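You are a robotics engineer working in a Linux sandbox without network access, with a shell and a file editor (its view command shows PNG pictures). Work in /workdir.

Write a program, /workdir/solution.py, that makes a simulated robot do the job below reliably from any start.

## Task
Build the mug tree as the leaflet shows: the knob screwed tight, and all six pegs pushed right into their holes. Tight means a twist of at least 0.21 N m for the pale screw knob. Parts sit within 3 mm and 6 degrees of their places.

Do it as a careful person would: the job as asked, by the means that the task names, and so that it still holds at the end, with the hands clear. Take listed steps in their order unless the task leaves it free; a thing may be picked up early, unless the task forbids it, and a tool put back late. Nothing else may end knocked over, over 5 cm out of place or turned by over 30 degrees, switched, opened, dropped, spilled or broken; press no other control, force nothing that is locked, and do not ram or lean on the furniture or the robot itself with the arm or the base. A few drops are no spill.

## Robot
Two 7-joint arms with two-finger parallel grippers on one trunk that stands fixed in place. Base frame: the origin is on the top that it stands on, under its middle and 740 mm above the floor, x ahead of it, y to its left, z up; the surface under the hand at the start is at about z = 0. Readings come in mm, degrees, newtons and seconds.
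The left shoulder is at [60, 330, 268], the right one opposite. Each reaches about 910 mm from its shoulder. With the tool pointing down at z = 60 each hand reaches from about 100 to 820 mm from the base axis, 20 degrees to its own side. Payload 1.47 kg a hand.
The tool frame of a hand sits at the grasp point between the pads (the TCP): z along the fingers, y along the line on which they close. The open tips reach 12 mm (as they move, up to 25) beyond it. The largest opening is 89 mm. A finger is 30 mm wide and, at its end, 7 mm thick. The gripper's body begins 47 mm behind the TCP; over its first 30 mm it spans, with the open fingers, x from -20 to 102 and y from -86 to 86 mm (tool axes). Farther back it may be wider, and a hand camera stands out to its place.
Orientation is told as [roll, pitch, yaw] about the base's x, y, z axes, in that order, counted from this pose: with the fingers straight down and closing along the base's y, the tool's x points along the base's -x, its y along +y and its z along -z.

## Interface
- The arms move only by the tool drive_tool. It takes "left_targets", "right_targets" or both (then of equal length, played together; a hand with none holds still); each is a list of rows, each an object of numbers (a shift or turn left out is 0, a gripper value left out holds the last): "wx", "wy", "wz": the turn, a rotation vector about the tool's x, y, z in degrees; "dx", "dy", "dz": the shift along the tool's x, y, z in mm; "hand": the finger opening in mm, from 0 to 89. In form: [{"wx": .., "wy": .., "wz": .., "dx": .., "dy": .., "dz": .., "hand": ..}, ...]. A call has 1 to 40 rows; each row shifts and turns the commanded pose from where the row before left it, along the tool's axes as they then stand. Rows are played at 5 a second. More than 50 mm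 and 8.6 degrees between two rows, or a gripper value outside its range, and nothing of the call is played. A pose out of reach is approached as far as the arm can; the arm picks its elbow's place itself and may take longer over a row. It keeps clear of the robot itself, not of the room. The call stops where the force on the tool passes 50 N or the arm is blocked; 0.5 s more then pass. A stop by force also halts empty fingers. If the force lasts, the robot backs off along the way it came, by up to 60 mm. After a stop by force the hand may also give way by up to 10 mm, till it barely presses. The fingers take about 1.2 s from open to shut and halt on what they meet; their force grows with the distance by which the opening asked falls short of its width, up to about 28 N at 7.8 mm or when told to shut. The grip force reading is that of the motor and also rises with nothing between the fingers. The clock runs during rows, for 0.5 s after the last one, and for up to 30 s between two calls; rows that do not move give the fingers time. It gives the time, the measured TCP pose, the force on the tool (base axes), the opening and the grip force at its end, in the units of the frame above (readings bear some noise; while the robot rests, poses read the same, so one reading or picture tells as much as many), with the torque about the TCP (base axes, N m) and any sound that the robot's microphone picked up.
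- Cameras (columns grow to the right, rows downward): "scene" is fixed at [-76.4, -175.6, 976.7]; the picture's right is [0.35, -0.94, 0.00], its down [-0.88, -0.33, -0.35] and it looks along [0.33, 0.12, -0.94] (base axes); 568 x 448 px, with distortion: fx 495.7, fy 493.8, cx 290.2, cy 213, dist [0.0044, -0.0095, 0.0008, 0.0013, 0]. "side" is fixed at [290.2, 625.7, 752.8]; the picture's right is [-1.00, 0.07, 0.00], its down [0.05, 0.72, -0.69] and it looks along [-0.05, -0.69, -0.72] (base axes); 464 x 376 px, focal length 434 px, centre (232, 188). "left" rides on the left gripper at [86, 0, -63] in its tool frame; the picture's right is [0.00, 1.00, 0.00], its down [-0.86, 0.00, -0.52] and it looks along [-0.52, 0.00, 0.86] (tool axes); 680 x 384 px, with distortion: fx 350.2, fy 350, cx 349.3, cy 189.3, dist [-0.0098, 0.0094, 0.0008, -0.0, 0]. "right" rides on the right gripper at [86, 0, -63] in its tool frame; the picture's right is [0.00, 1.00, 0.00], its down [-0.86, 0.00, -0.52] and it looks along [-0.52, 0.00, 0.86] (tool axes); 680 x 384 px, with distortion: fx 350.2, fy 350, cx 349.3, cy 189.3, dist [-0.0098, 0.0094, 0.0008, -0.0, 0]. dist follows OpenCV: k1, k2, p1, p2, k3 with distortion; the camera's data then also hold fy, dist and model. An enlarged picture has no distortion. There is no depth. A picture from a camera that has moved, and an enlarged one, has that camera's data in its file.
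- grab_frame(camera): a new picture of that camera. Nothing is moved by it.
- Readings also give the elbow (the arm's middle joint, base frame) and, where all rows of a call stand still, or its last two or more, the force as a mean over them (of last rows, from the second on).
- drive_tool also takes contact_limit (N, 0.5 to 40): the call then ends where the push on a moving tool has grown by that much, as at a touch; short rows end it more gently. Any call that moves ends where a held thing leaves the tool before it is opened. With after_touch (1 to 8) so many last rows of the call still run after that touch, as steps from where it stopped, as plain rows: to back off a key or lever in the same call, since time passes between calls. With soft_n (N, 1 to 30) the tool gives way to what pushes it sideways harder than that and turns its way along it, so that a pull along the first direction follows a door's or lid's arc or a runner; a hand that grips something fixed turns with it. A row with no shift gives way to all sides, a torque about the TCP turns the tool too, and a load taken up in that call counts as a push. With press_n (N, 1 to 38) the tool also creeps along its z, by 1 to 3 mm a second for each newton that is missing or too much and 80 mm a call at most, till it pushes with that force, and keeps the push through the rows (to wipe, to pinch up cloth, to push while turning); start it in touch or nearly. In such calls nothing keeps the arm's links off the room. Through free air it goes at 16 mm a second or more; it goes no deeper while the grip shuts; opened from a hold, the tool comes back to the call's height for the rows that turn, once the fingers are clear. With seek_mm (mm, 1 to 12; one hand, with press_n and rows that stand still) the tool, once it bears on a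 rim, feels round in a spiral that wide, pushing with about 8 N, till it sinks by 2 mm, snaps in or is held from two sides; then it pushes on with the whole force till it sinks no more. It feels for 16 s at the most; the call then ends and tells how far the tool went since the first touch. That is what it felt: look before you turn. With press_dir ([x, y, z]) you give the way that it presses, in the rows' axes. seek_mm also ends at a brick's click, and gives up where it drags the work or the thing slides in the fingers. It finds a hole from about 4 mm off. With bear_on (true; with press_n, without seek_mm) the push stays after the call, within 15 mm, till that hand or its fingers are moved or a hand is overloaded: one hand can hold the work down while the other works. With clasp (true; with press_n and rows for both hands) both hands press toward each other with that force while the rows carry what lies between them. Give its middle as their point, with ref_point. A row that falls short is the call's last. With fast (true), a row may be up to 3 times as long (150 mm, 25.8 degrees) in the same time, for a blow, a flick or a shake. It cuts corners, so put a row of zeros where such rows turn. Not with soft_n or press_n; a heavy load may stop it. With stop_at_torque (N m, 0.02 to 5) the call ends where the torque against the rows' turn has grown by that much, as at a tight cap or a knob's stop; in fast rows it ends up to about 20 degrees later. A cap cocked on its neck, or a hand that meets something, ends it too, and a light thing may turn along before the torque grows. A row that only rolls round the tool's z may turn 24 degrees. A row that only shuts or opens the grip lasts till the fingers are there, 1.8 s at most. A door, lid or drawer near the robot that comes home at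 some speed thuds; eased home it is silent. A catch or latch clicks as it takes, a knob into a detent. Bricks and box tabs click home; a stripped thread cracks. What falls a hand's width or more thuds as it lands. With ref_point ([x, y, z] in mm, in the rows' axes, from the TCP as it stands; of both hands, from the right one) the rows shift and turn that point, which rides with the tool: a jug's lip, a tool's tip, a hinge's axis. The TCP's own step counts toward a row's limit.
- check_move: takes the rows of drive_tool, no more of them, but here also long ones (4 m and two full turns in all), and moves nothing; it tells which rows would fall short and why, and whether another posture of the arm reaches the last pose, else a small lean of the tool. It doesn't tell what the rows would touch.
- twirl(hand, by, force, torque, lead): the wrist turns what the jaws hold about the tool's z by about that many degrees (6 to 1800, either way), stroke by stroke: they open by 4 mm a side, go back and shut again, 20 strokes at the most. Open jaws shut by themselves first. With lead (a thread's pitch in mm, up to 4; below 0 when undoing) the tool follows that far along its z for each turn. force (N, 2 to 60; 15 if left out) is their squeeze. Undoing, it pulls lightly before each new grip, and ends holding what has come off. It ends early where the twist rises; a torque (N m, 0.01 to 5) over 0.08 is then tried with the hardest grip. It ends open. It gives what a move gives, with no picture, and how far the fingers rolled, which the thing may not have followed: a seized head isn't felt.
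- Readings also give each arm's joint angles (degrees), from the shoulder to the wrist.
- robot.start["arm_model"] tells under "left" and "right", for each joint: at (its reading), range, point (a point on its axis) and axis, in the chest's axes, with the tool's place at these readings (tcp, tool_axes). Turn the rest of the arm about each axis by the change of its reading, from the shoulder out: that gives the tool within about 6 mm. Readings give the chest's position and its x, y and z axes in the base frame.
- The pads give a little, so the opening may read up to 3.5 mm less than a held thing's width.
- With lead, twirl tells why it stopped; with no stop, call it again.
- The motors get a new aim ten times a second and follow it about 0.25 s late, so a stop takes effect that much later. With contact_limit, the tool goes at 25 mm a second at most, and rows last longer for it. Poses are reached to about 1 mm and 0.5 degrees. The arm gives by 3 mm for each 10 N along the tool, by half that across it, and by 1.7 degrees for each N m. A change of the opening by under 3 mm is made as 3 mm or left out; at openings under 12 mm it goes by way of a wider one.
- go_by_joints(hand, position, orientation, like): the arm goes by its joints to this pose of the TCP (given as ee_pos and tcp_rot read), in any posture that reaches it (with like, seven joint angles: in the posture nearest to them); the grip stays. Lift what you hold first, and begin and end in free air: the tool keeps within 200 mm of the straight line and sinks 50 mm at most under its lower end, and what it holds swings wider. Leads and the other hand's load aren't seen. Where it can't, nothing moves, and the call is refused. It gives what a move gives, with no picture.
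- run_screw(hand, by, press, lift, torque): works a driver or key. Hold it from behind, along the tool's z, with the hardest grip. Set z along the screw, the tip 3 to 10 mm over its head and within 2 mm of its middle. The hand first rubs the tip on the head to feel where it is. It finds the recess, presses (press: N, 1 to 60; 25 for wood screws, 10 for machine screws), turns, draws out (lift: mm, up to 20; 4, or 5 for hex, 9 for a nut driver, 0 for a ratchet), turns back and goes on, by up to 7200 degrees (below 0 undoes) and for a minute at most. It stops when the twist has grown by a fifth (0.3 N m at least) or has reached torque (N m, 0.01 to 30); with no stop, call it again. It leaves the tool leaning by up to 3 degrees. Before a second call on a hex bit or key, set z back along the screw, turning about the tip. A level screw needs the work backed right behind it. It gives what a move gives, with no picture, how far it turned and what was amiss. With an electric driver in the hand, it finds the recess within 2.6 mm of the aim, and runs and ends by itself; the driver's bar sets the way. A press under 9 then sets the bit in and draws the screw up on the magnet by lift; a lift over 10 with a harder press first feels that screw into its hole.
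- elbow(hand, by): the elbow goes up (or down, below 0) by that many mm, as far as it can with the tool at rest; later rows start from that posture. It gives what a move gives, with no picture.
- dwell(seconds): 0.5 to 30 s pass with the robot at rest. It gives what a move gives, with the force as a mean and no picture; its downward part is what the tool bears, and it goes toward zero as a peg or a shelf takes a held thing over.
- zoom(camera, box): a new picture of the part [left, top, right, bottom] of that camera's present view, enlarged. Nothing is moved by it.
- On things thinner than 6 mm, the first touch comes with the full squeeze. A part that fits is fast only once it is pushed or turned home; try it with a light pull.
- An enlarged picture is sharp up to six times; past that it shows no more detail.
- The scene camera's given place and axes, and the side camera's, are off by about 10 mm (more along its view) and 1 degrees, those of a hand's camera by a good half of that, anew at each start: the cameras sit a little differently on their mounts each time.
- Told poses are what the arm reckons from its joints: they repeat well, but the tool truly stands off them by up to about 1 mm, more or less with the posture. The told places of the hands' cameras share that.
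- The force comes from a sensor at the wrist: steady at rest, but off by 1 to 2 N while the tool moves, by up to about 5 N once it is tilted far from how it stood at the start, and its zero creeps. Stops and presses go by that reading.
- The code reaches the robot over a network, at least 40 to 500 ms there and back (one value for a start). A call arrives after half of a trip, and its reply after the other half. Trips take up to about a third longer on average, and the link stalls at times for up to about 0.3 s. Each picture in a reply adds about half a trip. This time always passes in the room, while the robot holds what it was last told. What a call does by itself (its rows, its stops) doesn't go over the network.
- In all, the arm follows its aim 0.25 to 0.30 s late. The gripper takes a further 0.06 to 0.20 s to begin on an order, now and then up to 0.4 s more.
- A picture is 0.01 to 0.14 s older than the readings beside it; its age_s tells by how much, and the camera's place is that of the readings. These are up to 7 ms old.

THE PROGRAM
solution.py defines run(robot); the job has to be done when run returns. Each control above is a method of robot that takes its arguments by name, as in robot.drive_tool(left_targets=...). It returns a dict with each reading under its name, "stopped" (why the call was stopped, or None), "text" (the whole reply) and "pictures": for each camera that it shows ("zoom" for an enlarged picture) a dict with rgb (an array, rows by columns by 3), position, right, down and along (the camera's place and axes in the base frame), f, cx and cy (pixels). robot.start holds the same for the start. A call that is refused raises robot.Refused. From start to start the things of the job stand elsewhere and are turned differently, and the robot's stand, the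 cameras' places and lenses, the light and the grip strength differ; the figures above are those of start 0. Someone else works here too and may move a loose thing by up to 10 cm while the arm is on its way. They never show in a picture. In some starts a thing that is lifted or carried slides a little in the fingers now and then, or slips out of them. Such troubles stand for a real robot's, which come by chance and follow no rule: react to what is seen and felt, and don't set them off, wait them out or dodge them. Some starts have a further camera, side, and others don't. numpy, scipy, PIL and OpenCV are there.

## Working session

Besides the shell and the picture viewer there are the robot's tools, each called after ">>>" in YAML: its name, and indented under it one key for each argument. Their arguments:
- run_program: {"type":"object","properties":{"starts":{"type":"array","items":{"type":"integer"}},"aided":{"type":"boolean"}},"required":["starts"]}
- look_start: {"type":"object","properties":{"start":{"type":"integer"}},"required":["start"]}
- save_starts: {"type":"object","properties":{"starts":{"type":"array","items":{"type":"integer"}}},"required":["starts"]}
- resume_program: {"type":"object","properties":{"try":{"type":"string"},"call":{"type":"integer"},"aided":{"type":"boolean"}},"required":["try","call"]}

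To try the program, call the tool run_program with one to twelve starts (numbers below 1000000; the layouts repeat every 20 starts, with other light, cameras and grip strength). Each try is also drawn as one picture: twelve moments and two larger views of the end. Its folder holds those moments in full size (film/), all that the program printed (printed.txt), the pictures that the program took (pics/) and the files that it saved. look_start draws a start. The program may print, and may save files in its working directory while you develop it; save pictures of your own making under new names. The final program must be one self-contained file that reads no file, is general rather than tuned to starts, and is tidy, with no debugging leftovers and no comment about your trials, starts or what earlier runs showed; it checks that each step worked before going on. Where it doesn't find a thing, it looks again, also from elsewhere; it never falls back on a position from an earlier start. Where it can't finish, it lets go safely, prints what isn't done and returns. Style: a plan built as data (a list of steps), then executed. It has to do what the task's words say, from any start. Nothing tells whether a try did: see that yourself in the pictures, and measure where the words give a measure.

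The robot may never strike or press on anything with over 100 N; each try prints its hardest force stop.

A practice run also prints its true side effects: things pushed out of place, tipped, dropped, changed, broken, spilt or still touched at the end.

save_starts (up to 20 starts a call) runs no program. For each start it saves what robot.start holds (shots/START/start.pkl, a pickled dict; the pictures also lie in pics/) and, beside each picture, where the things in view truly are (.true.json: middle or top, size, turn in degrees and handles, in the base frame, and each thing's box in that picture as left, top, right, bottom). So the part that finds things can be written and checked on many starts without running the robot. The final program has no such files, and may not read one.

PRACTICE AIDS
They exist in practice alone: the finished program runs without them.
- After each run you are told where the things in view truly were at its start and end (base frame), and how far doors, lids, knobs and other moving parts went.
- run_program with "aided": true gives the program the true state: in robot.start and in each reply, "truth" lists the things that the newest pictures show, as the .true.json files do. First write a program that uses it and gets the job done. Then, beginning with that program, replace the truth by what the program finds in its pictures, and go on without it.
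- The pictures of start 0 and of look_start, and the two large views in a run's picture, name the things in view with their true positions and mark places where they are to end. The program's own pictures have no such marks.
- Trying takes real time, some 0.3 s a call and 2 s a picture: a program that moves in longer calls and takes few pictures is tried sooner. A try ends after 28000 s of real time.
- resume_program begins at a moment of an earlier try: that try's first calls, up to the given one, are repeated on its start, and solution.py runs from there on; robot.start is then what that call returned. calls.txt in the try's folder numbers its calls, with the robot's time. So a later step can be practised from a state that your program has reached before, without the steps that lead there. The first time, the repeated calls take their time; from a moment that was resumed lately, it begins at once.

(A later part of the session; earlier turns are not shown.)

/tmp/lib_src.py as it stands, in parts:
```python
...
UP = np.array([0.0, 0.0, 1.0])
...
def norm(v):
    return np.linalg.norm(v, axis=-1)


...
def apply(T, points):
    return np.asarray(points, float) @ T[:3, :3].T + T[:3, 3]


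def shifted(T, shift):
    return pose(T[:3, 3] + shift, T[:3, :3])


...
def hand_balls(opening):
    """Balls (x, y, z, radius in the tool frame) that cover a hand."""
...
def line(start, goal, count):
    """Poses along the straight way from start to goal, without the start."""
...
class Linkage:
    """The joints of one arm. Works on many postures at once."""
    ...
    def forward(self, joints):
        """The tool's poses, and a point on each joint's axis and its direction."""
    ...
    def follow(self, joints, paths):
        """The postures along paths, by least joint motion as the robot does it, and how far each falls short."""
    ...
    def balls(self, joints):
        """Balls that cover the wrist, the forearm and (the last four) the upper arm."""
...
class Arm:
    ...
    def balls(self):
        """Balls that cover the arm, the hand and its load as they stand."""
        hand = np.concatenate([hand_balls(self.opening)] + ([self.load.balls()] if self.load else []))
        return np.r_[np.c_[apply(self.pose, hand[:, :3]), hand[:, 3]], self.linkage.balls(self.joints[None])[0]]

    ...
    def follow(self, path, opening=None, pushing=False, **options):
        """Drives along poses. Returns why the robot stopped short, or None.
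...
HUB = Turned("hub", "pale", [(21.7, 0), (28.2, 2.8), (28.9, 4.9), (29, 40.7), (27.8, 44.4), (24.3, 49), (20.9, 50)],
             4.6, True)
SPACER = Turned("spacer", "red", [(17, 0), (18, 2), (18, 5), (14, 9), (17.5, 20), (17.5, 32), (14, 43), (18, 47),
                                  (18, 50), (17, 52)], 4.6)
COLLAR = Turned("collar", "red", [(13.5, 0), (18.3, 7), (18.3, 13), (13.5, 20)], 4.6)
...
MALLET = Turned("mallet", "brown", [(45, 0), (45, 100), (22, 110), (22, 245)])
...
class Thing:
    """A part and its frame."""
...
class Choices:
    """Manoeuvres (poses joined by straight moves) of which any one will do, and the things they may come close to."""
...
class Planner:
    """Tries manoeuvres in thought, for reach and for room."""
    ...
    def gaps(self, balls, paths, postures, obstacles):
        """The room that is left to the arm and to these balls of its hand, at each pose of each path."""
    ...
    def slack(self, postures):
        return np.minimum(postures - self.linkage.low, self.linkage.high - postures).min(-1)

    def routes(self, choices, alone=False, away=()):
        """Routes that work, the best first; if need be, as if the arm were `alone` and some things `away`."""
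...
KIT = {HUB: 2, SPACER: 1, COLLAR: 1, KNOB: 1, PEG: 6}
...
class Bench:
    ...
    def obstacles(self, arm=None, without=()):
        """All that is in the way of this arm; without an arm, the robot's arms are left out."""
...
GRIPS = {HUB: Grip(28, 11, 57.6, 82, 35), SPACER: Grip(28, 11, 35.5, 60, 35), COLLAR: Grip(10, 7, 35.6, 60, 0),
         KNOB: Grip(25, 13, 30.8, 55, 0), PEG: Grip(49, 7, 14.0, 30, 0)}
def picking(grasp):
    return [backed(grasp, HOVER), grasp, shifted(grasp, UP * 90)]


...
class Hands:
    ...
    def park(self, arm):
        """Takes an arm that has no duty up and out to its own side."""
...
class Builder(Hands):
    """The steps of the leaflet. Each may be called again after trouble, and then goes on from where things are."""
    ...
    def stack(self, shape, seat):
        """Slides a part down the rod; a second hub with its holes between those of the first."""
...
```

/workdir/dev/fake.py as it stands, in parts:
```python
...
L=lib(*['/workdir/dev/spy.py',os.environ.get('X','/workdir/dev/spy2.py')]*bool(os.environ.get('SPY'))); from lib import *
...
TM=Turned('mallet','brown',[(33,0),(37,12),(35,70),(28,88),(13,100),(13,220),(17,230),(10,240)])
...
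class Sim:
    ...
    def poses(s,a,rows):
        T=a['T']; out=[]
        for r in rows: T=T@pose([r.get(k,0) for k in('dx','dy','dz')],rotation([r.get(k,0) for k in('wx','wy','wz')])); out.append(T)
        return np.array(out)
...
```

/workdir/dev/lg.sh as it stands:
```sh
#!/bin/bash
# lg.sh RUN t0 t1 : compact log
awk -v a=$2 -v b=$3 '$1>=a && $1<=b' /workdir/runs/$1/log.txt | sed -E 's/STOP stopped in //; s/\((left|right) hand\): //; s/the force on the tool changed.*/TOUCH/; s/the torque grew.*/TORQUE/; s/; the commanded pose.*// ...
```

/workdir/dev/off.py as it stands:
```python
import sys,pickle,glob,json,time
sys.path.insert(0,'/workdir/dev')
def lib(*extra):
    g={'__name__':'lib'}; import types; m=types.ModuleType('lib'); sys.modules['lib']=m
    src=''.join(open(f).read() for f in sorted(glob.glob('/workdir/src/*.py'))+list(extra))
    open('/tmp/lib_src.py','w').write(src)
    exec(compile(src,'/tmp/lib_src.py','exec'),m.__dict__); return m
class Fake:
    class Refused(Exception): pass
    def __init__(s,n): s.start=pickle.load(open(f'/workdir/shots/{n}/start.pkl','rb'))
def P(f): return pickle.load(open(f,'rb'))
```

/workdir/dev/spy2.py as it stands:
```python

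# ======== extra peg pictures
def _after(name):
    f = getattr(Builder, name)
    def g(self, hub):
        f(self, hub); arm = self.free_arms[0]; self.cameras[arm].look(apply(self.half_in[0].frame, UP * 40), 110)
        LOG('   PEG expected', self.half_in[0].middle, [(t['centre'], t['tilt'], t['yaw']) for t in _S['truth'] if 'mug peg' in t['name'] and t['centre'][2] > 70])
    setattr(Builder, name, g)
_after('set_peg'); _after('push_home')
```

```bash
cd /workdir && cat > dev/reach.py <<'E'
# which grasps of a loose thing are feasible in any posture: reach.py LAYOUT shape [stackcount]
import sys; sys.path.insert(0,'/workdir/dev'); sys.argv,args=sys.argv[:1],sys.argv[1:]
from fake import *
s=Sim(int(args[0])); b=L.Builder(s); B=b.bench; B.foot,B.rod=s.foot,s.rod; B.loose=[t for t in s.things if t.shape in KIT]; B.bystanders=[Thing(MALLET,t.frame) for t in s.things if t.shape is TM]; B.sockets=s.sockets
for sh,z in list(zip((HUB,SPACER,HUB,COLLAR),(98,148,200,250)))[:int(args[2])]:
    t=next(t for t in B.loose if t.shape is sh); B.loose.remove(t); B.stack.append(Thing(sh,shifted(B.foot.frame,UP*z)))
for a in b.rig.arms: b.park(a)
th=[t for t in B.loose if t.shape.name==args[1]][0]; print(th.place); rng=np.random.default_rng(0); g=GRIPS[th.shape]
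for arm in b.rig.arms:
    Pn=Planner(arm,B,g.opening); near=B.obstacles(arm,[th]); lk=arm.linkage
    for lean in (0,20,35,-20,-35,-50):
        gs=g.poses(th,[lean]); nat={r.choice for r in Pn.routes(Choices([picking(x) for x in gs],[th]))}
        out=[]
        for k,G in enumerate(gs):
            j0=rng.uniform(lk.low+20,lk.high-20,(40,7)); T0=lk.forward(j0)[0]
            paths=np.array([np.concatenate([line(T,G,8),[G]*3]) for T in T0]); po,sh=lk.follow(j0,paths); ok=(sh[:,-1]<1)&(Pn.slack(po[:,-1])>6)
            if not ok.any(): continue
            gp=Pn.gaps(Pn.bare,paths[ok][:,-1:],po[ok][:,-1:],near)[:,0]
            if gp.max()>4: out.append(f"{k*15}:{gp.max():.0f}"+'*'*(k in nat)); best=po[ok][gp.argmax(),-1]
        print(arm.side,lean,' '.join(out),best.round() if out else '')
E
python3 dev/reach.py 0 collar 3; python3 dev/reach.py 11 collar 3
```

```text
[116. -91.   0.]
left 0 0:9* 15:9* 60:9* 75:9* 90:9* 105:9* 120:6* 150:9* 165:9 180:9 195:9 240:9 255:9 270:5 [  15.   35.   65.  135.  -51.   42. -151.]
left 20 0:4 45:6* 60:9* 75:9* 90:9* 105:9* 165:9* 180:7* 255:5 [ 42.  28.  46. 125. 143. -19.  10.]
left 35 45:9 [ 72.  33.  24. 111. -36.  73. -18.]
left -20 0:7* 75:5 180:4 225:6 240:9 255:9 270:9 345:9* [ -78.  -21.  153.  128.   36.   50. -147.]
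left -35 285:9 300:8* 315:4* 330:8 345:9 [  91.   64.  -42.   85. -120.  -85.   14.]
left -50 210:9 225:9 [ 89.  42.  11.  98. -33.  88. 161.]
right 0 0:9* 15:9* 60:9* 75:9* 90:9* 105:9* 120:6* 150:9* 165:9* 180:9* 195:9* 240:9* 255:9* 270:5* [ 71. -15.   8. 174.   6.  21. -17.]
right 20 0:4 45:6 60:9 75:9 90:9 105:9 165:9* 180:7* 255:5 [-19.  62.  89. 152. -60.  78.  49.]
right 35 45:9 [ 23. -35. 104. 165. 164.  -2. 101.]
right -20 0:7* 75:5 180:4 225:6 255:9 270:9 345:9* [129. -46. -89. 168. -51.  37. -72.]
right -35 225:9 285:9 300:8 315:4 330:8* 345:9* [ -84.    5.  137.  164.   44.   44. -150.]
right -50 210:9 225:9 [  36.  -48.   90.  174. -118.    2. -157.]
[-28. 241.   0.]
left 0  
left 20 0:9 30:9 45:9 60:9 75:9 90:9 120:5 330:4 345:9 [  49.  -24.  102.  158. -162.  -32.  117.]
left 35 0:9 15:9 30:9 45:9 60:9 75:4 105:9 120:9 330:9 345:9 [157. -15.   7. 174. -19.  54. -15.]
left -20 150:4 165:9 180:9 270:9 285:9 [   6.  -78.   95.  170. -104.  -88.  -56.]
left -35 150:9 165:9 180:9 195:9 210:9 225:9 240:9 255:4 285:9 300:9 [-26.  83.  81. 172. -62.  85. -98.]
left -50 135:6* 150:9 165:9 180:9 195:9 210:9 225:9 240:9 300:9 [  12.    5.   77.  166.   21.   60. -168.]
right 0  
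right 20 0:9 15:9 30:9 45:9 60:9 75:9 90:9 105:9 120:9 330:9 345:9 [ 70.  56.  50.  86. -58.  78. -30.]
right 35 0:9 15:9 30:9 105:6 120:9 135:9 150:9 165:9 330:9 345:9 [148.  74. -65.  75.  32.  78. -75.]
right -20 135:9 150:9 165:9 180:9 195:9 210:9 225:9 240:9 255:9 270:9 285:9 300:9 315:9 [ 62.  37.  34. 117. -17.  18. -32.]
right -35 150:9 165:9 180:9 195:9 210:9 240:9 285:6 300:9 315:9 330:9 345:9 [-122.  -40. -145.  111.   27.   30. -103.]
right -50 0:9 15:5 165:9 180:9 195:9 210:9 225:9 240:9 345:9 [ 103.   41.  -24.  107.   81.   65. -138.]
```

```bash
cd /workdir && for r in 017_start12 017_start2 017_start3; do echo $r; W=200 dev/lg.sh $r 0 2000 | grep -E "tighten_knob>roll|twist" | sed -E 's/ p\[[^ ]* [^ ]* ([^]]*)\]/ z\1/; s/tighten_knob>//; s/ o[0-9.]*//; s/spy_carry>//' | awk '{ if ($3 ~ /rest/) printf " (%s)", $9; else if ($3 ~ /twist/) printf " %s", $9; else if ($5 ~ /^t0/) printf "\n%s", $0}' | cut -c1-260 | tail -22; echo; done; grep -h "STOP.*blocked\|near the other" runs/017*/log.txt | cut -c1-300
```

```text
017_start12
 624.7 l roll n15 t0.12 z308.4 F[0.7 0.3 0.2] tw-0.11 row 3 TORQUE
 627.9 l roll n15 t0.12 z308.2 F[0.2 0.9 0.5] tw-0.15 row 3 TORQUE
 631.2 l roll n15 t0.12 z308.3 F[-0.7 1.6 1.] tw-0.18 row 3 TORQUE
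 634.3 l roll n15 t0.12 z308.4 F[1. 0.3 0.2] tw-0.14 row 3 TORQUE
 637.6 l roll n15 t0.12 z308.6 F[0.3 0.4 0.3] tw-0.14 row 2 TORQUE
 641.1 l roll n15 t0.12 z308.6 F[1.1 0.5 0.3] tw-0.06 row 3 TORQUE
 644.4 l roll n15 t0.12 z308.8 F[0.9 0.3 0.3] tw-0.16 row 3 TORQUE
 647.6 l roll n15 t0.12 z308.8 F[0.6 0.1 0.1] tw-0.15 row 3 TORQUE
 650.9 l roll n15 t0.12 z309. F[-1.2 1.9 1.4] tw-0.18 row 3 TORQUE
 654.2 l roll n15 t0.12 z309.1 F[0.2 0.8 0.5] tw-0.13 row 2 TORQUE
 657.5 l roll n15 t0.12 z309.2 F[0.6 0.9 0.4] tw-0.16 row 3 TORQUE
 660.6 l roll n15 t0.12 z309.3 F[0.2 0.5 0.6] tw-0.15 row 2 TORQUE
 663.9 l roll n15 t0.12 z309.4 F[0.4 1.3 0.4] tw-0.16 row 3 TORQUE
 696.9 l roll n15 t0.12 z307. F[1.1 -0.3 0.3] tw-0.19 row 3 TORQUE
 700.1 l roll n15 t0.12 z307.2 F[-0.2 0.4 0.6] tw-0.15 row 3 TORQUE
 703.4 l roll n15 t0.12 z307.3 F[-0.3 1.5 0.3] tw-0.15 row 3 TORQUE
 706.7 l roll n15 t0.12 z307.5 F[-0.6 1. 0.3] tw-0.15 row 2 TORQUE
 709.8 l roll n15 t0.12 z307.7 F[-1. 0.7 0.5] tw-0.15 row 2 TORQUE
 713.1 l roll n15 t0.12 z307.7 F[-0.6 1.8 0.6] tw-0.08 row 3 TORQUE
 716.4 l roll n15 t0.12 z307.9 F[-0.2 0. 0.4] tw-0.14 row 2 TORQUE
 719.5 l roll n15 t0.12 z307.9 F[-0.2 1.4 0.6] tw-0.14 row 3 TORQUE
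 722.8 l roll n15 t0.12 z308.1 F[-0.7 0.9 0.9] tw-0.12 row 2 TORQUE tw0.00 (tw0.01) tw0.21 (tw0.17) tw0.24 (tw0.22) tw0.36 (tw0.27) tw0.43 (tw0.34)

017_start2
 396.6 r roll n15 t0.12 z304.9 F[0.2 0.2 0.2] tw-0.16 row 3 TORQUE
 400.5 r roll n15 t0.12 z304.9 F[0.4 -0.6 0.4] tw-0.20 row 3 TORQUE
 404.5 r roll n15 t0.12 z305. F[0.2 0.1 0.2] tw-0.18 row 3 TORQUE
 450.4 l roll n13 t0.12 z307.4 F[-0.1 0.3 -0.4] tw-0.17 row 3 TORQUE
 454.6 l roll n15 t0.12 z307.3 F[0.3 0.6 -0.5] tw-0.14 row 3 TORQUE
 458.5 l roll n15 t0.12 z307.2 F[0.7 0.8 -0.5] tw-0.18 row 3 TORQUE
 462.4 l roll n15 t0.12 z307.2 F[-0.1 0.5 -0.1] tw-0.34 row 3 TORQUE
 466.3 l roll n15 t0.12 z307.2 F[0.3 0.6 -0.2] tw-0.33 row 3 TORQUE
 470.3 l roll n15 t0.12 z307.2 F[0.1 0.4 -0.5] tw-0.37 row 3 TORQUE
 474.3 l roll n15 t0.12 z307.1 F[-0.7 -0.2 -0.4] tw-0.24 row 3 TORQUE
 478.2 l roll n15 t0.12 z307.1 F[0.2 0.4 -0.5] tw-0.26 row 3 TORQUE
 482.1 l roll n15 t0.12 z307.1 F[0. 0.3 -0.3] tw-0.25 row 3 TORQUE
 486.2 l roll n15 t0.12 z307.1 F[0.1 0.3 -0.7] tw-0.22 row 3 TORQUE
 490.2 l roll n15 t0.12 z307.1 F[0.2 0.3 -0.3] tw-0.27 row 3 TORQUE
 493.9 l roll n15 t0.12 z306.9 F[-0.9 -0.5 -0.4] tw-0.26 row 3 TORQUE
 498.1 l roll n15 t0.12 z306.9 F[-0.7 -0.3 -0.3] tw-0.23 row 3 TORQUE
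 502.1 l roll n15 t0.12 z306.9 F[0.1 -0.1 -0.4] tw-0.26 row 3 TORQUE
 506.1 l roll n15 t0.12 z307. F[-0.8 -0.5 -0.3] tw-0.27 row 3 TORQUE
 510.1 l roll n15 t0.12 z307.1 F[0. -0.3 -0.3] tw-0.26 row 2 TORQUE
 550.7 l roll n15 t0.12 z307.3 F[0.4 0.9 -0.2] tw-0.16 row 3 TORQUE
 554.4 l roll n15 t0.12 z307.3 F[-0.4 0.6 0.] tw-0.08 row 3 TORQUE
 558.4 l roll n15 t0.12 z307.3 F[0.3 -0.3 -0.3] tw-0.09 row 3 TORQUE tw0.01 (tw0.01) tw0.13 (tw0.07) tw0.17 (tw0.10) tw0.22 (tw0.14) tw0.26 (tw0.20) tw0.35 (tw0.18) tw0.41 (tw0.18) tw0.48 (tw0.33)

017_start3

 272.4 r roll n15 t0.12 z312.5 F[-0.5 0.8 -0.7] tw-0.00 
 281.0 r roll n15 t0.12 z311. F[0. 0.1 -0.7] tw0.02 
 290.1 r roll n15 t0.12 z309.8 F[-0.6 0. 2.4] tw0.03 
 299.8 r roll n15 t0.12 z308.3 F[-0.3 0.9 -0.5] tw-0.01 
 309.1 r roll n15 t0.12 z306.8 F[0.3 1.2 -0.4] tw-0.02 
 317.7 r roll n15 t0.12 z305.5 F[-0.5 -0.2 -0.2] tw-0.14 row 15 TORQUE
 322.9 r roll n15 t0.12 z306. F[-0.5 0.4 -0.9] tw-0.23 row 2 TORQUE
 325.8 r roll n15 t0.12 z306.2 F[-1. 0.9 -0.5] tw-0.22 row 3 TORQUE
 328.8 r roll n15 t0.12 z306.3 F[-0.2 0.7 -0.5] tw-0.30 row 3 TORQUE
 331.9 r roll n15 t0.12 z306.5 F[-0.3 1.1 -0.6] tw-0.21 row 3 TORQUE
 335.4 r roll n15 t0.12 z306.7 F[-0.1 0.7 -0.7] tw-0.20 row 3 TORQUE
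 338.6 r roll n15 t0.12 z306.8 F[-0.2 1. -0.3] tw-0.29 row 2 TORQUE
 341.7 r roll n15 t0.12 z307. F[-0.1 1.9 -0.5] tw-0.25 row 3 TORQUE
 345.1 r roll n15 t0.12 z307.2 F[-0.5 1.3 -0.6] tw-0.30 row 2 TORQUE
 348.1 r roll n15 t0.12 z307.4 F[-0.3 1.2 -0.4] tw-0.35 row 3 TORQUE
 351.1 r roll n15 t0.12 z307.6 F[-0.5 1.2 -0.5] tw-0.26 row 2 TORQUE
 405.5 l roll n15 t0.12 z307.1 F[2.1 -1.6 0.2] tw-0.39 row 3 TORQUE tw-0.01 (tw-0.01) tw0.19 (tw0.16) tw0.15 (tw-0.07) tw0.34 (tw0.16) tw0.46 (tw0.24) tw0.32 (tw0.17) tw0.27 (tw0.27) tw0.16 (tw0.03) tw0.09 (tw-0.05) tw0.22 (tw0.18)

 114.0 l take>go>travel n24  p[ 173.  -180.8  279.3] F[-1.  -3.8  2.6] tw0.01 o81.9 J[146  -7 -56 121 -46  54 -96] STOP stopped in row 21 (left hand): the arm was blocked (arm near the other arm); the commanded ['stops so far: 1']
```

```bash
cd /workdir && grep -h -B8 "near the other" runs/017*/log.txt | cut -c1-220 | grep " [lr] " ; grep -h "other arm" runs/*/log.txt | cut -c1-330 | head; grep -l "near the other" runs/017*/log.txt
```

```text
 107.1 l go>park>travel n16  p[ 320.   429.6  410.4] F[ 0.   0.1 -0.2] tw0.00 o60.0 J[ 13 -39 -20 118 -13  99 -95]  
 114.0 l take>go>travel n24  p[ 173.  -180.8  279.3] F[-1.  -3.8  2.6] tw0.01 o81.9 J[146  -7 -56 121 -46  54 -96] STOP stopped in row 21 (left hand): the arm was blocked (arm near the other arm); the commanded ['stops s
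 107.1 REFUSED left take>go>travel [ 223.6 -207.2  125.2] [ 0.6 -0.1 -0.8] 13 left hand would fall short: row 10, 11, 12, 13 (row 10: the arm would meet the other arm; short by 86.0 mm and 0.0 degrees; another posture of the arm reaches the last pose)
 107.1 REFUSED left take>go>travel [ 223.6 -207.2  125.2] [ 0.6 -0.1 -0.8] 14 left hand would fall short: row 11, 12, 13, 14 (row 11: the arm would meet the other arm; short by 90.0 mm and 0.0 degrees; another posture of the arm reaches the last pose)
 114.0 l take>go>travel n24  p[ 173.  -180.8  279.3] F[-1.  -3.8  2.6] tw0.01 o81.9 J[146  -7 -56 121 -46  54 -96] STOP stopped in row 21 (left hand): the arm was blocked (arm near the other arm); the commanded ['stops so far: 1']
runs/017_start3/log.txt
```

```bash
cd /workdir && awk '$1<=114' runs/017_start3/log.txt | grep " r " | tail -1 | cut -c1-200; cat > /tmp/t21.py <<'E'
import sys,re; sys.path.insert(0,'/workdir/dev')
from vf import *
st=P('/workdir/runs/017_start3/start.pkl'); l,r=Linkage(st,'left'),Linkage(st,'right')
line_=[x for x in open('/workdir/runs/017_start3/log.txt') if float(x.split()[0])<=114 and x.split()[1]=='r'][-1]
jr=np.array(re.search(r'J\[(.*?)\]',line_).group(1).split(),float); jl=np.array([146,-7,-56,121,-46,54,-96.])
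def B(lk,j,o):
    T=lk.forward(j[None])[0][0]; h=hand_balls(o); return np.r_[np.c_[apply(T,h[:,:3]),h[:,3]],lk.balls(j[None])[0]]
a,b=B(l,jl,82),B(r,jr,88); d=norm(a[:,None,:3]-b[None,:,:3])-a[:,None,3]-b[None,:,3]; i,k=np.unravel_index(d.argmin(),d.shape); print(d.min(),i,len(a),a[i],k,b[k]); print(np.sort(d.min(1))[:6], b[-9:])
E
python3 /tmp/t21.py
```

```text
  33.0 r go>park>travel n4  p[ 319.7 -429.8  410.4] F[ 0.1 -0.2 -0.2] tw-0.00 o88.8 J[   3  -37  -14  118   -9   98 -100]  
39.81649191257321 12 33 [ 114.63 -222.38  312.9    17.  ] 32 [  59.9 -330.   268.    72. ]
[39.82 50.04 60.98 62.82 67.76 68.76] [[ 246.97 -414.94  656.77   64.  ]
 [ 178.61 -403.56  646.91   60.  ]
 [ 110.25 -392.17  637.05   56.  ]
 [  41.89 -380.79  627.19   54.  ]
 [ -26.47 -369.4   617.33   58.  ]
 [ -74.98 -349.78  532.69   72.  ]
 [ -29.12 -343.05  442.69   62.  ]
 [  15.39 -336.53  355.35   66.  ]
 [  59.9  -330.    268.     72.  ]]
```

```bash
cd /workdir && ls && wc -l src/*.py dev/* && cat src/00_head.py src/10_arm.py
```

```text
__pycache__
dev
pics
runs
shots
solution.py
src
start0
     121 src/00_head.py
     290 src/10_arm.py
     438 src/20_vision.py
     209 src/25_find.py
     146 src/30_room.py
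     180 src/40_bench.py
     225 src/50_hands.py
     384 src/60_tree.py
      42 src/70_plan.py
    7230 dev/a.png
   14127 dev/b.png
      39 dev/ba0.py
      40 dev/base.py
       3 dev/build.sh
      25 dev/col.py
      27 dev/comp.py
     200 dev/fake.py
       3 dev/fall.sh
      60 dev/fcal.py
      33 dev/fcal2.py
      37 dev/fcal3.py
      41 dev/jcal.py
      36 dev/kin.py
    3771 dev/layouts.png
       3 dev/lg.sh
    6301 dev/m.png
      16 dev/mont.py
       2 dev/mounts.pkl
      11 dev/off.py
      32 dev/prof.py
      20 dev/reach.py
      21 dev/rect.py
      28 dev/refit.py
    9138 dev/scenes0.png
    9875 dev/scenes1.png
      72 dev/spy.py
       9 dev/spy2.py
      13 dev/summ.py
     308 dev/summ.txt
      71 dev/tcal.py
      35 dev/vf.py
      30 dev/vt.py
      21 dev/why.py
      37 dev/x1.py
      41 dev/x2.py
      16 dev/x3.py
      11 dev/x4.py
      42 dev/x5.py
      31 dev/x6.py
      39 dev/x7.py
      83 dev/x8.py
      50 dev/x_common.py
   54063 total
"""Builds the mug tree: hub, spacer, hub, collar and knob on the rod, then six pegs.

Lengths are in mm, angles in degrees, poses are 4 x 4 matrices in the base frame.
"""
import contextlib
import copy
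import itertools
from dataclasses import dataclass, field
from functools import cached_property

import cv2
import numpy as np
from scipy.spatial.transform import Rotation


class Trouble(Exception):
    """A step did not go as planned."""


class Lost(Trouble):
    """Something is not where it was thought to be."""


class NoWay(Trouble):
    """An arm cannot get to where it is needed."""


# ---------------------------------------------------------------- geometry

UP = np.array([0.0, 0.0, 1.0])
FINGERS_DOWN = np.diag([-1.0, 1.0, -1.0])


def norm(v):
    return np.linalg.norm(v, axis=-1)


def unit(v):
    v = np.asarray(v, float)
    return v / (norm(v)[..., None] + 1e-12)


def wrap(angle, period=360.0):
    return (angle + period / 2) % period - period / 2


def bearing(v):
    return np.degrees(np.arctan2(v[..., 1], v[..., 0]))


def heading(angle, rise=0.0):
    """The unit vector with this bearing and this rise over the horizontal."""
    a, r = np.radians(angle), np.radians(rise)
    return np.stack([np.cos(a) * np.cos(r), np.sin(a) * np.cos(r), np.sin(r) + 0 * a], -1)


def angle_between(a, b):
    return np.degrees(np.arccos(np.clip(np.sum(unit(a) * unit(b), -1), -1, 1)))


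def rotation(vector):
    """Matrices of rotation vectors."""
    vector = np.asarray(vector, float)
    matrices = Rotation.from_rotvec(vector.reshape(-1, 3), degrees=True).as_matrix()
    return matrices.reshape(vector.shape[:-1] + (3, 3))


def rotation_vector(R):
    return Rotation.from_matrix(R.reshape(-1, 3, 3)).as_rotvec(degrees=True).reshape(R.shape[:-2] + (3,))


def swing(a, b):
    """The least rotation that takes direction a to direction b."""
    return rotation(unit(np.cross(a, b) + 1e-9 * across(a)) * angle_between(a, b))


def across(v):
    """A unit vector at right angles to v, level where that is defined."""
    side = np.cross(UP, unit(v))
    return unit(side) if norm(side) > 1e-3 else np.array([0.0, 1.0, 0.0])


def attitude(yaw, lean=0.0):
    """Fingers down, leaning with the camera's side low (lean > 0), then turned by yaw."""
    return rotation(UP * yaw) @ rotation([0.0, -lean, 0.0]) @ FINGERS_DOWN


def pose(position, R=np.eye(3)):
    T = np.eye(4)
    T[:3, :3], T[:3, 3] = R, position
    return T


def pose_with(point, at, R):
    """The pose of orientation R that has the tool's `point` at `at`."""
    return pose(np.asarray(at, float) - R @ np.asarray(point, float), R)


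def apply(T, points):
    return np.asarray(points, float) @ T[:3, :3].T + T[:3, 3]


def shifted(T, shift):
    return pose(T[:3, 3] + shift, T[:3, :3])


def backed(T, distance):
    return shifted(T, -distance * T[:3, 2])


def turned(R, centre):
    """The motion that rotates by R about a point."""
    return pose(centre - R @ centre, R)


def upright(position, yaw=0.0):
    return pose(position, rotation(UP * yaw))


def inverse(T):
    return np.linalg.inv(T)


# ---------------------------------------------------------------- arms

ROW_SHIFT, ROW_TURN, ROWS_A_CALL = 45.0, 8.0, 40
WIDE_OPEN, EMPTY = 89.0, 4.0
TOOL_GIVE = np.array([0.14, 0.14, 0.26])  # mm per N, along the tool's axes
JOINT_STIFFNESS = np.array([2000, 1150, 610, 700, 620, 700, 600]) * 1e3  # N mm per radian
CAMERA_PLACE = np.array([86.0, 0.0, -63.0])
CAMERA_AXES = rotation([0.0, -31.218, 0.0]) @ rotation(UP * 90)


def fingertip_reach(opening):
    """How far the fingertips stand beyond the TCP; they swing on links of 55 mm."""
    return np.sqrt(55.0 ** 2 - (opening / 2 - 8.93) ** 2) - 31.5


def hand_balls(opening):
    """Balls (x, y, z, radius in the tool frame) that cover a hand."""
    half, tip = opening / 2, fingertip_reach(opening)
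    balls = [(86, 0, -63, 24), (52, 0, -78, 14), (0, 0, -68, 21), (0, 0, -140, 44), (0, 0, -185, 48), (0, 0, -245, 58)]
    for s in (-1, 1):
        balls += [(x, s * (half + 3.5), tip - 4, 4.5) for x in (-11, 0, 11)]
        balls += [(x, s * (half + 6), tip - 21, 8) for x in (-7, 7)]
        balls += [(0, s * (half + 12), tip - 40, 15), (0, s * (half + 25), tip - 60, 17),
                  (0, s * 32, -68, 21), (0, s * 18, -103, 37)]
    return np.array(balls, float)


def line(start, goal, count):
    """Poses along the straight way from start to goal, without the start."""
    s = np.arange(1, count + 1)[:, None] / count
    path = np.tile(np.eye(4), (count, 1, 1))
    path[:, :3, 3] = start[:3, 3] + s * (goal[:3, 3] - start[:3, 3])
    path[:, :3, :3] = rotation(s * rotation_vector(goal[:3, :3] @ start[:3, :3].T)) @ start[:3, :3]
    return path


def lengths(start, path):
    """The shift and the turn of each step of a path."""
    before = np.concatenate([start[None], path[:-1]])
    turn = rotation_vector(path[:, :3, :3] @ before[:, :3, :3].transpose(0, 2, 1))
    return norm(path[:, :3, 3] - before[:, :3, 3]), norm(turn)


def resample(start, path, step=ROW_SHIFT, turn=ROW_TURN):
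    """The same way in steps of at most this size, with a gentle start and end."""
    shifts, turns = lengths(start, path)
    run = np.r_[0, np.cumsum(np.maximum(shifts / step, turns / turn) + 1e-9)]
    ease = min(0.3, run[-1] / 2) if run[-1] * np.max(step) > 30 else 0.0
    marks = np.linspace(ease, run[-1] - ease, int(np.ceil(run[-1] - 2 * ease)) + 1)
    marks = np.r_[marks, run[-1]] if ease else marks[1:]
    poses = np.concatenate([start[None], path])
    index = np.clip(np.searchsorted(run, marks) - 1, 0, len(path) - 1)
    s = ((marks - run[index]) / (run[index + 1] - run[index]))[:, None]
    a, b = poses[index], poses[index + 1]
    out = a.copy()
    out[:, :3, 3] += s * (b[:, :3, 3] - a[:, :3, 3])
    out[:, :3, :3] = rotation(s * rotation_vector(b[:, :3, :3] @ a[:, :3, :3].transpose(0, 2, 1))) @ a[:, :3, :3]
    return out


def rows_for(start, path, opening=None):
    """A path as rows of drive_tool."""
    rows = []
    for before, after in zip([start, *path], path):
        step = inverse(before) @ after
        values = np.r_[step[:3, 3], rotation_vector(step[:3, :3])]
        rows.append({key: round(float(v), 4) for key, v in zip(("dx", "dy", "dz", "wx", "wy", "wz"), values)})
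        if opening is not None:
            rows[-1]["hand"] = float(opening)
    return rows


class Linkage:
    """The joints of one arm. Works on many postures at once."""

    def __init__(self, start, side):
        model = start["arm_model"][side]
        chest = pose(start["chest position"], np.array(start["chest axes"]).T)
        self.zero = np.array(model["at"])
        self.low, self.high = np.array(model["range"]).T
        self.points = apply(chest, model["point"])
        self.axes = unit(np.array(model["axis"]) @ chest[:3, :3].T)
        self.tool = chest @ pose(model["tcp"], np.array(model["tool_axes"]).T)
        self.shoulder = self.points[1]
        self.skew = np.cross(np.eye(3), self.axes[:, None])

    def forward(self, joints):
        """The tool's poses, and a point on each joint's axis and its direction."""
        angle = np.radians(joints - self.zero)[..., None, None]
        turns = np.eye(3) + np.sin(angle) * self.skew + (1 - np.cos(angle)) * (self.skew @ self.skew)
        R, t = np.tile(np.eye(3), (len(joints), 1, 1)), np.zeros((len(joints), 3))
        points, axes = np.empty((2, len(joints), 7, 3))
        for i in range(7):
            points[:, i], axes[:, i] = R @ self.points[i] + t, R @ self.axes[i]
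            R = R @ turns[:, i]
            t = points[:, i] - R @ self.points[i]
        T = np.tile(np.eye(4), (len(joints), 1, 1))
        T[:, :3, :3], T[:, :3, 3] = R @ self.tool[:3, :3], R @ self.tool[:3, 3] + t
        return T, points, axes

    def follow(self, joints, paths):
        """The postures along paths, by least joint motion as the robot does it, and how far each falls short."""
        joints = np.broadcast_to(joints, (len(paths), 7)).astype(float)
        postures, short = [], []
        for goal in paths.transpose(1, 0, 2, 3):
            for _ in range(3):
                T, points, axes = self.forward(joints)
                turn = np.radians(rotation_vector(goal[:, :3, :3] @ T[:, :3, :3].transpose(0, 2, 1)))
                error = np.c_[(goal[:, :3, 3] - T[:, :3, 3]) / 300, turn]
                J = np.concatenate([np.cross(axes, T[:, None, :3, 3] - points) / 300, axes], -1)
                step = J @ np.linalg.solve(J.transpose(0, 2, 1) @ J + 1e-4 * np.eye(6), error[..., None])
                joints = np.clip(joints + np.clip(np.degrees(step[..., 0]), -25, 25), self.low, self.high)
            postures.append(joints)
            short.append(300 * norm(error))
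        return np.stack(postures, 1), np.stack(short, 1)

    def balls(self, joints):
        """Balls that cover the wrist, the forearm and (the last four) the upper arm."""
        _, points, axes = self.forward(joints)
        wrist, elbow = points[:, 5], points[:, 3]
        back = axes[:, 4] * np.sign(np.sum(axes[:, 4] * (elbow - wrist), -1))[:, None]
        centres = [wrist + back * d for d in (0, 70, 140, 210, 280)]
        centres += [self.shoulder + (elbow - self.shoulder) * s for s in (1.0, 0.66, 0.33, 0.0)]
        radii = np.broadcast_to([64, 60, 56, 54, 58, 72, 62, 66, 72], (len(joints), 9))
        return np.concatenate([np.stack(centres, 1), radii[..., None]], -1)


class Arm:
    """One arm: its readings, the pose it was last told to take, and its moves.

    `load` is the thing in its fingers, in the tool frame. `duty` tells what keeps it where it is, if anything.
    """

    def __init__(self, rig, side):
        self.rig, self.side = rig, side
        self.linkage = Linkage(rig.robot.start, side)
        self.aim = self.pose
        self.load = self.duty = None

    def reading(self, name):
        return np.array(self.rig.readings[f"{self.side}_{name}"], float)

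    @property
    def pose(self):
        R = Rotation.from_euler("xyz", self.reading("tcp_rot"), degrees=True).as_matrix()
        return pose(self.reading("ee_pos"), R @ FINGERS_DOWN)

    @property
    def joints(self):
        return self.reading("joint angles")

    @property
    def opening(self):
        return float(self.reading("opening"))

    @property
    def force(self):
        return self.reading("contact_force")

    @property
    def twist(self):
        return -float(self.reading("ft_torque") @ self.pose[:3, 2])

    @property
    def carried(self):
        """The load in the base frame."""
        return self.load.moved(self.pose)

    def balls(self):
        """Balls that cover the arm, the hand and its load as they stand."""
        hand = np.concatenate([hand_balls(self.opening)] + ([self.load.balls()] if self.load else []))
        return np.r_[np.c_[apply(self.pose, hand[:, :3]), hand[:, 3]], self.linkage.balls(self.joints[None])[0]]

    def drive(self, rows, **options):
        """Plays rows, and makes sure that the load is still there. Returns the robot's reply."""
        opening = self.opening
        reply = self.rig.call("drive_tool", **{f"{self.side}_targets": rows}, **options)
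        if self.load and self.opening < max(opening - 3, EMPTY):
            self.rig.call("dwell", seconds=1.0)
            if self.opening < EMPTY:
                name, self.load, self.aim = self.load.shape.name, None, self.pose
                raise Lost(f"the {name} slipped out of the fingers")
        return reply

    def follow(self, path, opening=None, pushing=False, **options):
        """Drives along poses. Returns why the robot stopped short, or None.

        A tool that is `pushing` is meant to stand off its aim.
        """
        for first in range(0, len(path), ROWS_A_CALL):
            part = path[first:first + ROWS_A_CALL]
            reply = self.drive(rows_for(self.aim, part, opening), **options)
            on_course = pushing or self.is_at(part[-1])
            self.aim = part[-1] if on_course and not reply["stopped"] else self.pose
            if reply["stopped"]:
                return reply["stopped"]
        return None

    def is_at(self, T, within=4.0):
        shift, turn = lengths(self.pose, T[None])
        return shift[0] < within and turn[0] < within / 2

    def move(self, goal, step=ROW_SHIFT, **options):
        return self.follow(resample(self.aim, goal[None], step), **options)

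    def steer(self, goal, step=ROW_SHIFT, **options):
        """Moves by as much as the measured pose is off the goal, which makes up for friction in the joints."""
        return self.move(goal @ inverse(self.pose) @ self.aim, step, **options)

    def roll(self, angle, opening, step=23.5, lead=0.0, **options):
        """Sets the fingers, then turns about the tool's z, going along it by `lead` for each full turn."""
        parts = np.linspace(0, angle, int(np.ceil(abs(angle) / step)) + 1)
        return self.follow(np.array([self.aim @ upright(UP * lead * a / 360, a) for a in parts]), opening, **options)

    def roll_room(self, way):
        """How far the wrist can still roll that way (+1 or -1)."""
        _, _, axes = self.linkage.forward(self.joints[None])
        return self.linkage.high[6] - 14 - way * np.sign(axes[0, 6] @ self.pose[:3, 2]) * self.joints[6]

    def rest(self, rows=3):
        """Stands still, which gives the force as a mean."""
        self.follow(np.array([self.aim] * rows), pushing=True)
        return self.force

    def set_fingers(self, opening):
        self.follow(self.aim[None], opening, pushing=True)
        return self.opening

    def release(self, opening):
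        self.load = self.duty = None
        self.set_fingers(opening)

    def bear_down(self, force):
        """Presses straight down, and goes on doing so while the other hand works."""
        self.drive([{"dz": 0.0}] * 2, press_n=force, press_dir=(-self.pose[2, :3]).tolist(), bear_on=True)
        self.aim = self.pose

    @property
    def crooked(self):
        """Whether the elbow has wandered far to one side, as it does over many moves."""
        return abs(self.joints[2]) > 50

    def straighten(self):
        """Brings a crooked arm back to a plain posture at the same pose. Needs free air round it."""
        if self.crooked and not self.load:
            plain = np.array([0, -35, 0, 120, 0, 90, self.joints[6]])
            start = self.linkage.forward(plain[None])[0][0]
            like = self.linkage.follow(plain, line(start, self.aim, 12)[None])[0][0, -1]
            with contextlib.suppress(Trouble):
                self.rig.call("go_by_joints", hand=self.side, position=self.reading("ee_pos").tolist(),
                              orientation=self.reading("tcp_rot").tolist(), like=like.tolist())
            self.aim = self.pose

    def strained(self, T, force):
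        """The aim that makes the tool push with this force (base axes) while it stands at T."""
        _, points, axes = self.linkage.forward(self.joints[None])
        levers = np.cross(axes[0], T[:3, 3] - points[0])
        give = levers @ force / JOINT_STIFFNESS
        shift = T[:3, :3] @ (TOOL_GIVE * (force @ T[:3, :3])) + give @ levers
        return pose(T[:3, 3] + shift, rotation(np.degrees(give @ axes[0])) @ T[:3, :3])

    def can_follow(self, path):
        """Asks the robot itself, which knows its own body best."""
        rows = rows_for(self.aim, resample(self.aim, path, 100, 20)[:ROWS_A_CALL])
        try:
            return "would fall short" not in self.rig.robot.check_move(**{f"{self.side}_targets": rows})["text"]
        except self.rig.robot.Refused:
            return True


class Rig:
    """The robot with its newest readings."""

    def __init__(self, robot):
        self.robot = robot
        self.readings = dict(robot.start)
        self.arms = [Arm(self, side) for side in ("left", "right")]

    def call(self, control, **arguments):
        try:
            reply = getattr(self.robot, control)(**arguments)
        except self.robot.Refused as refusal:
            raise Trouble(f"{control} was refused: {refusal}") from refusal
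        self.readings.update(reply)
        return reply

    def other(self, arm):
        return self.arms[arm is self.arms[0]]
```

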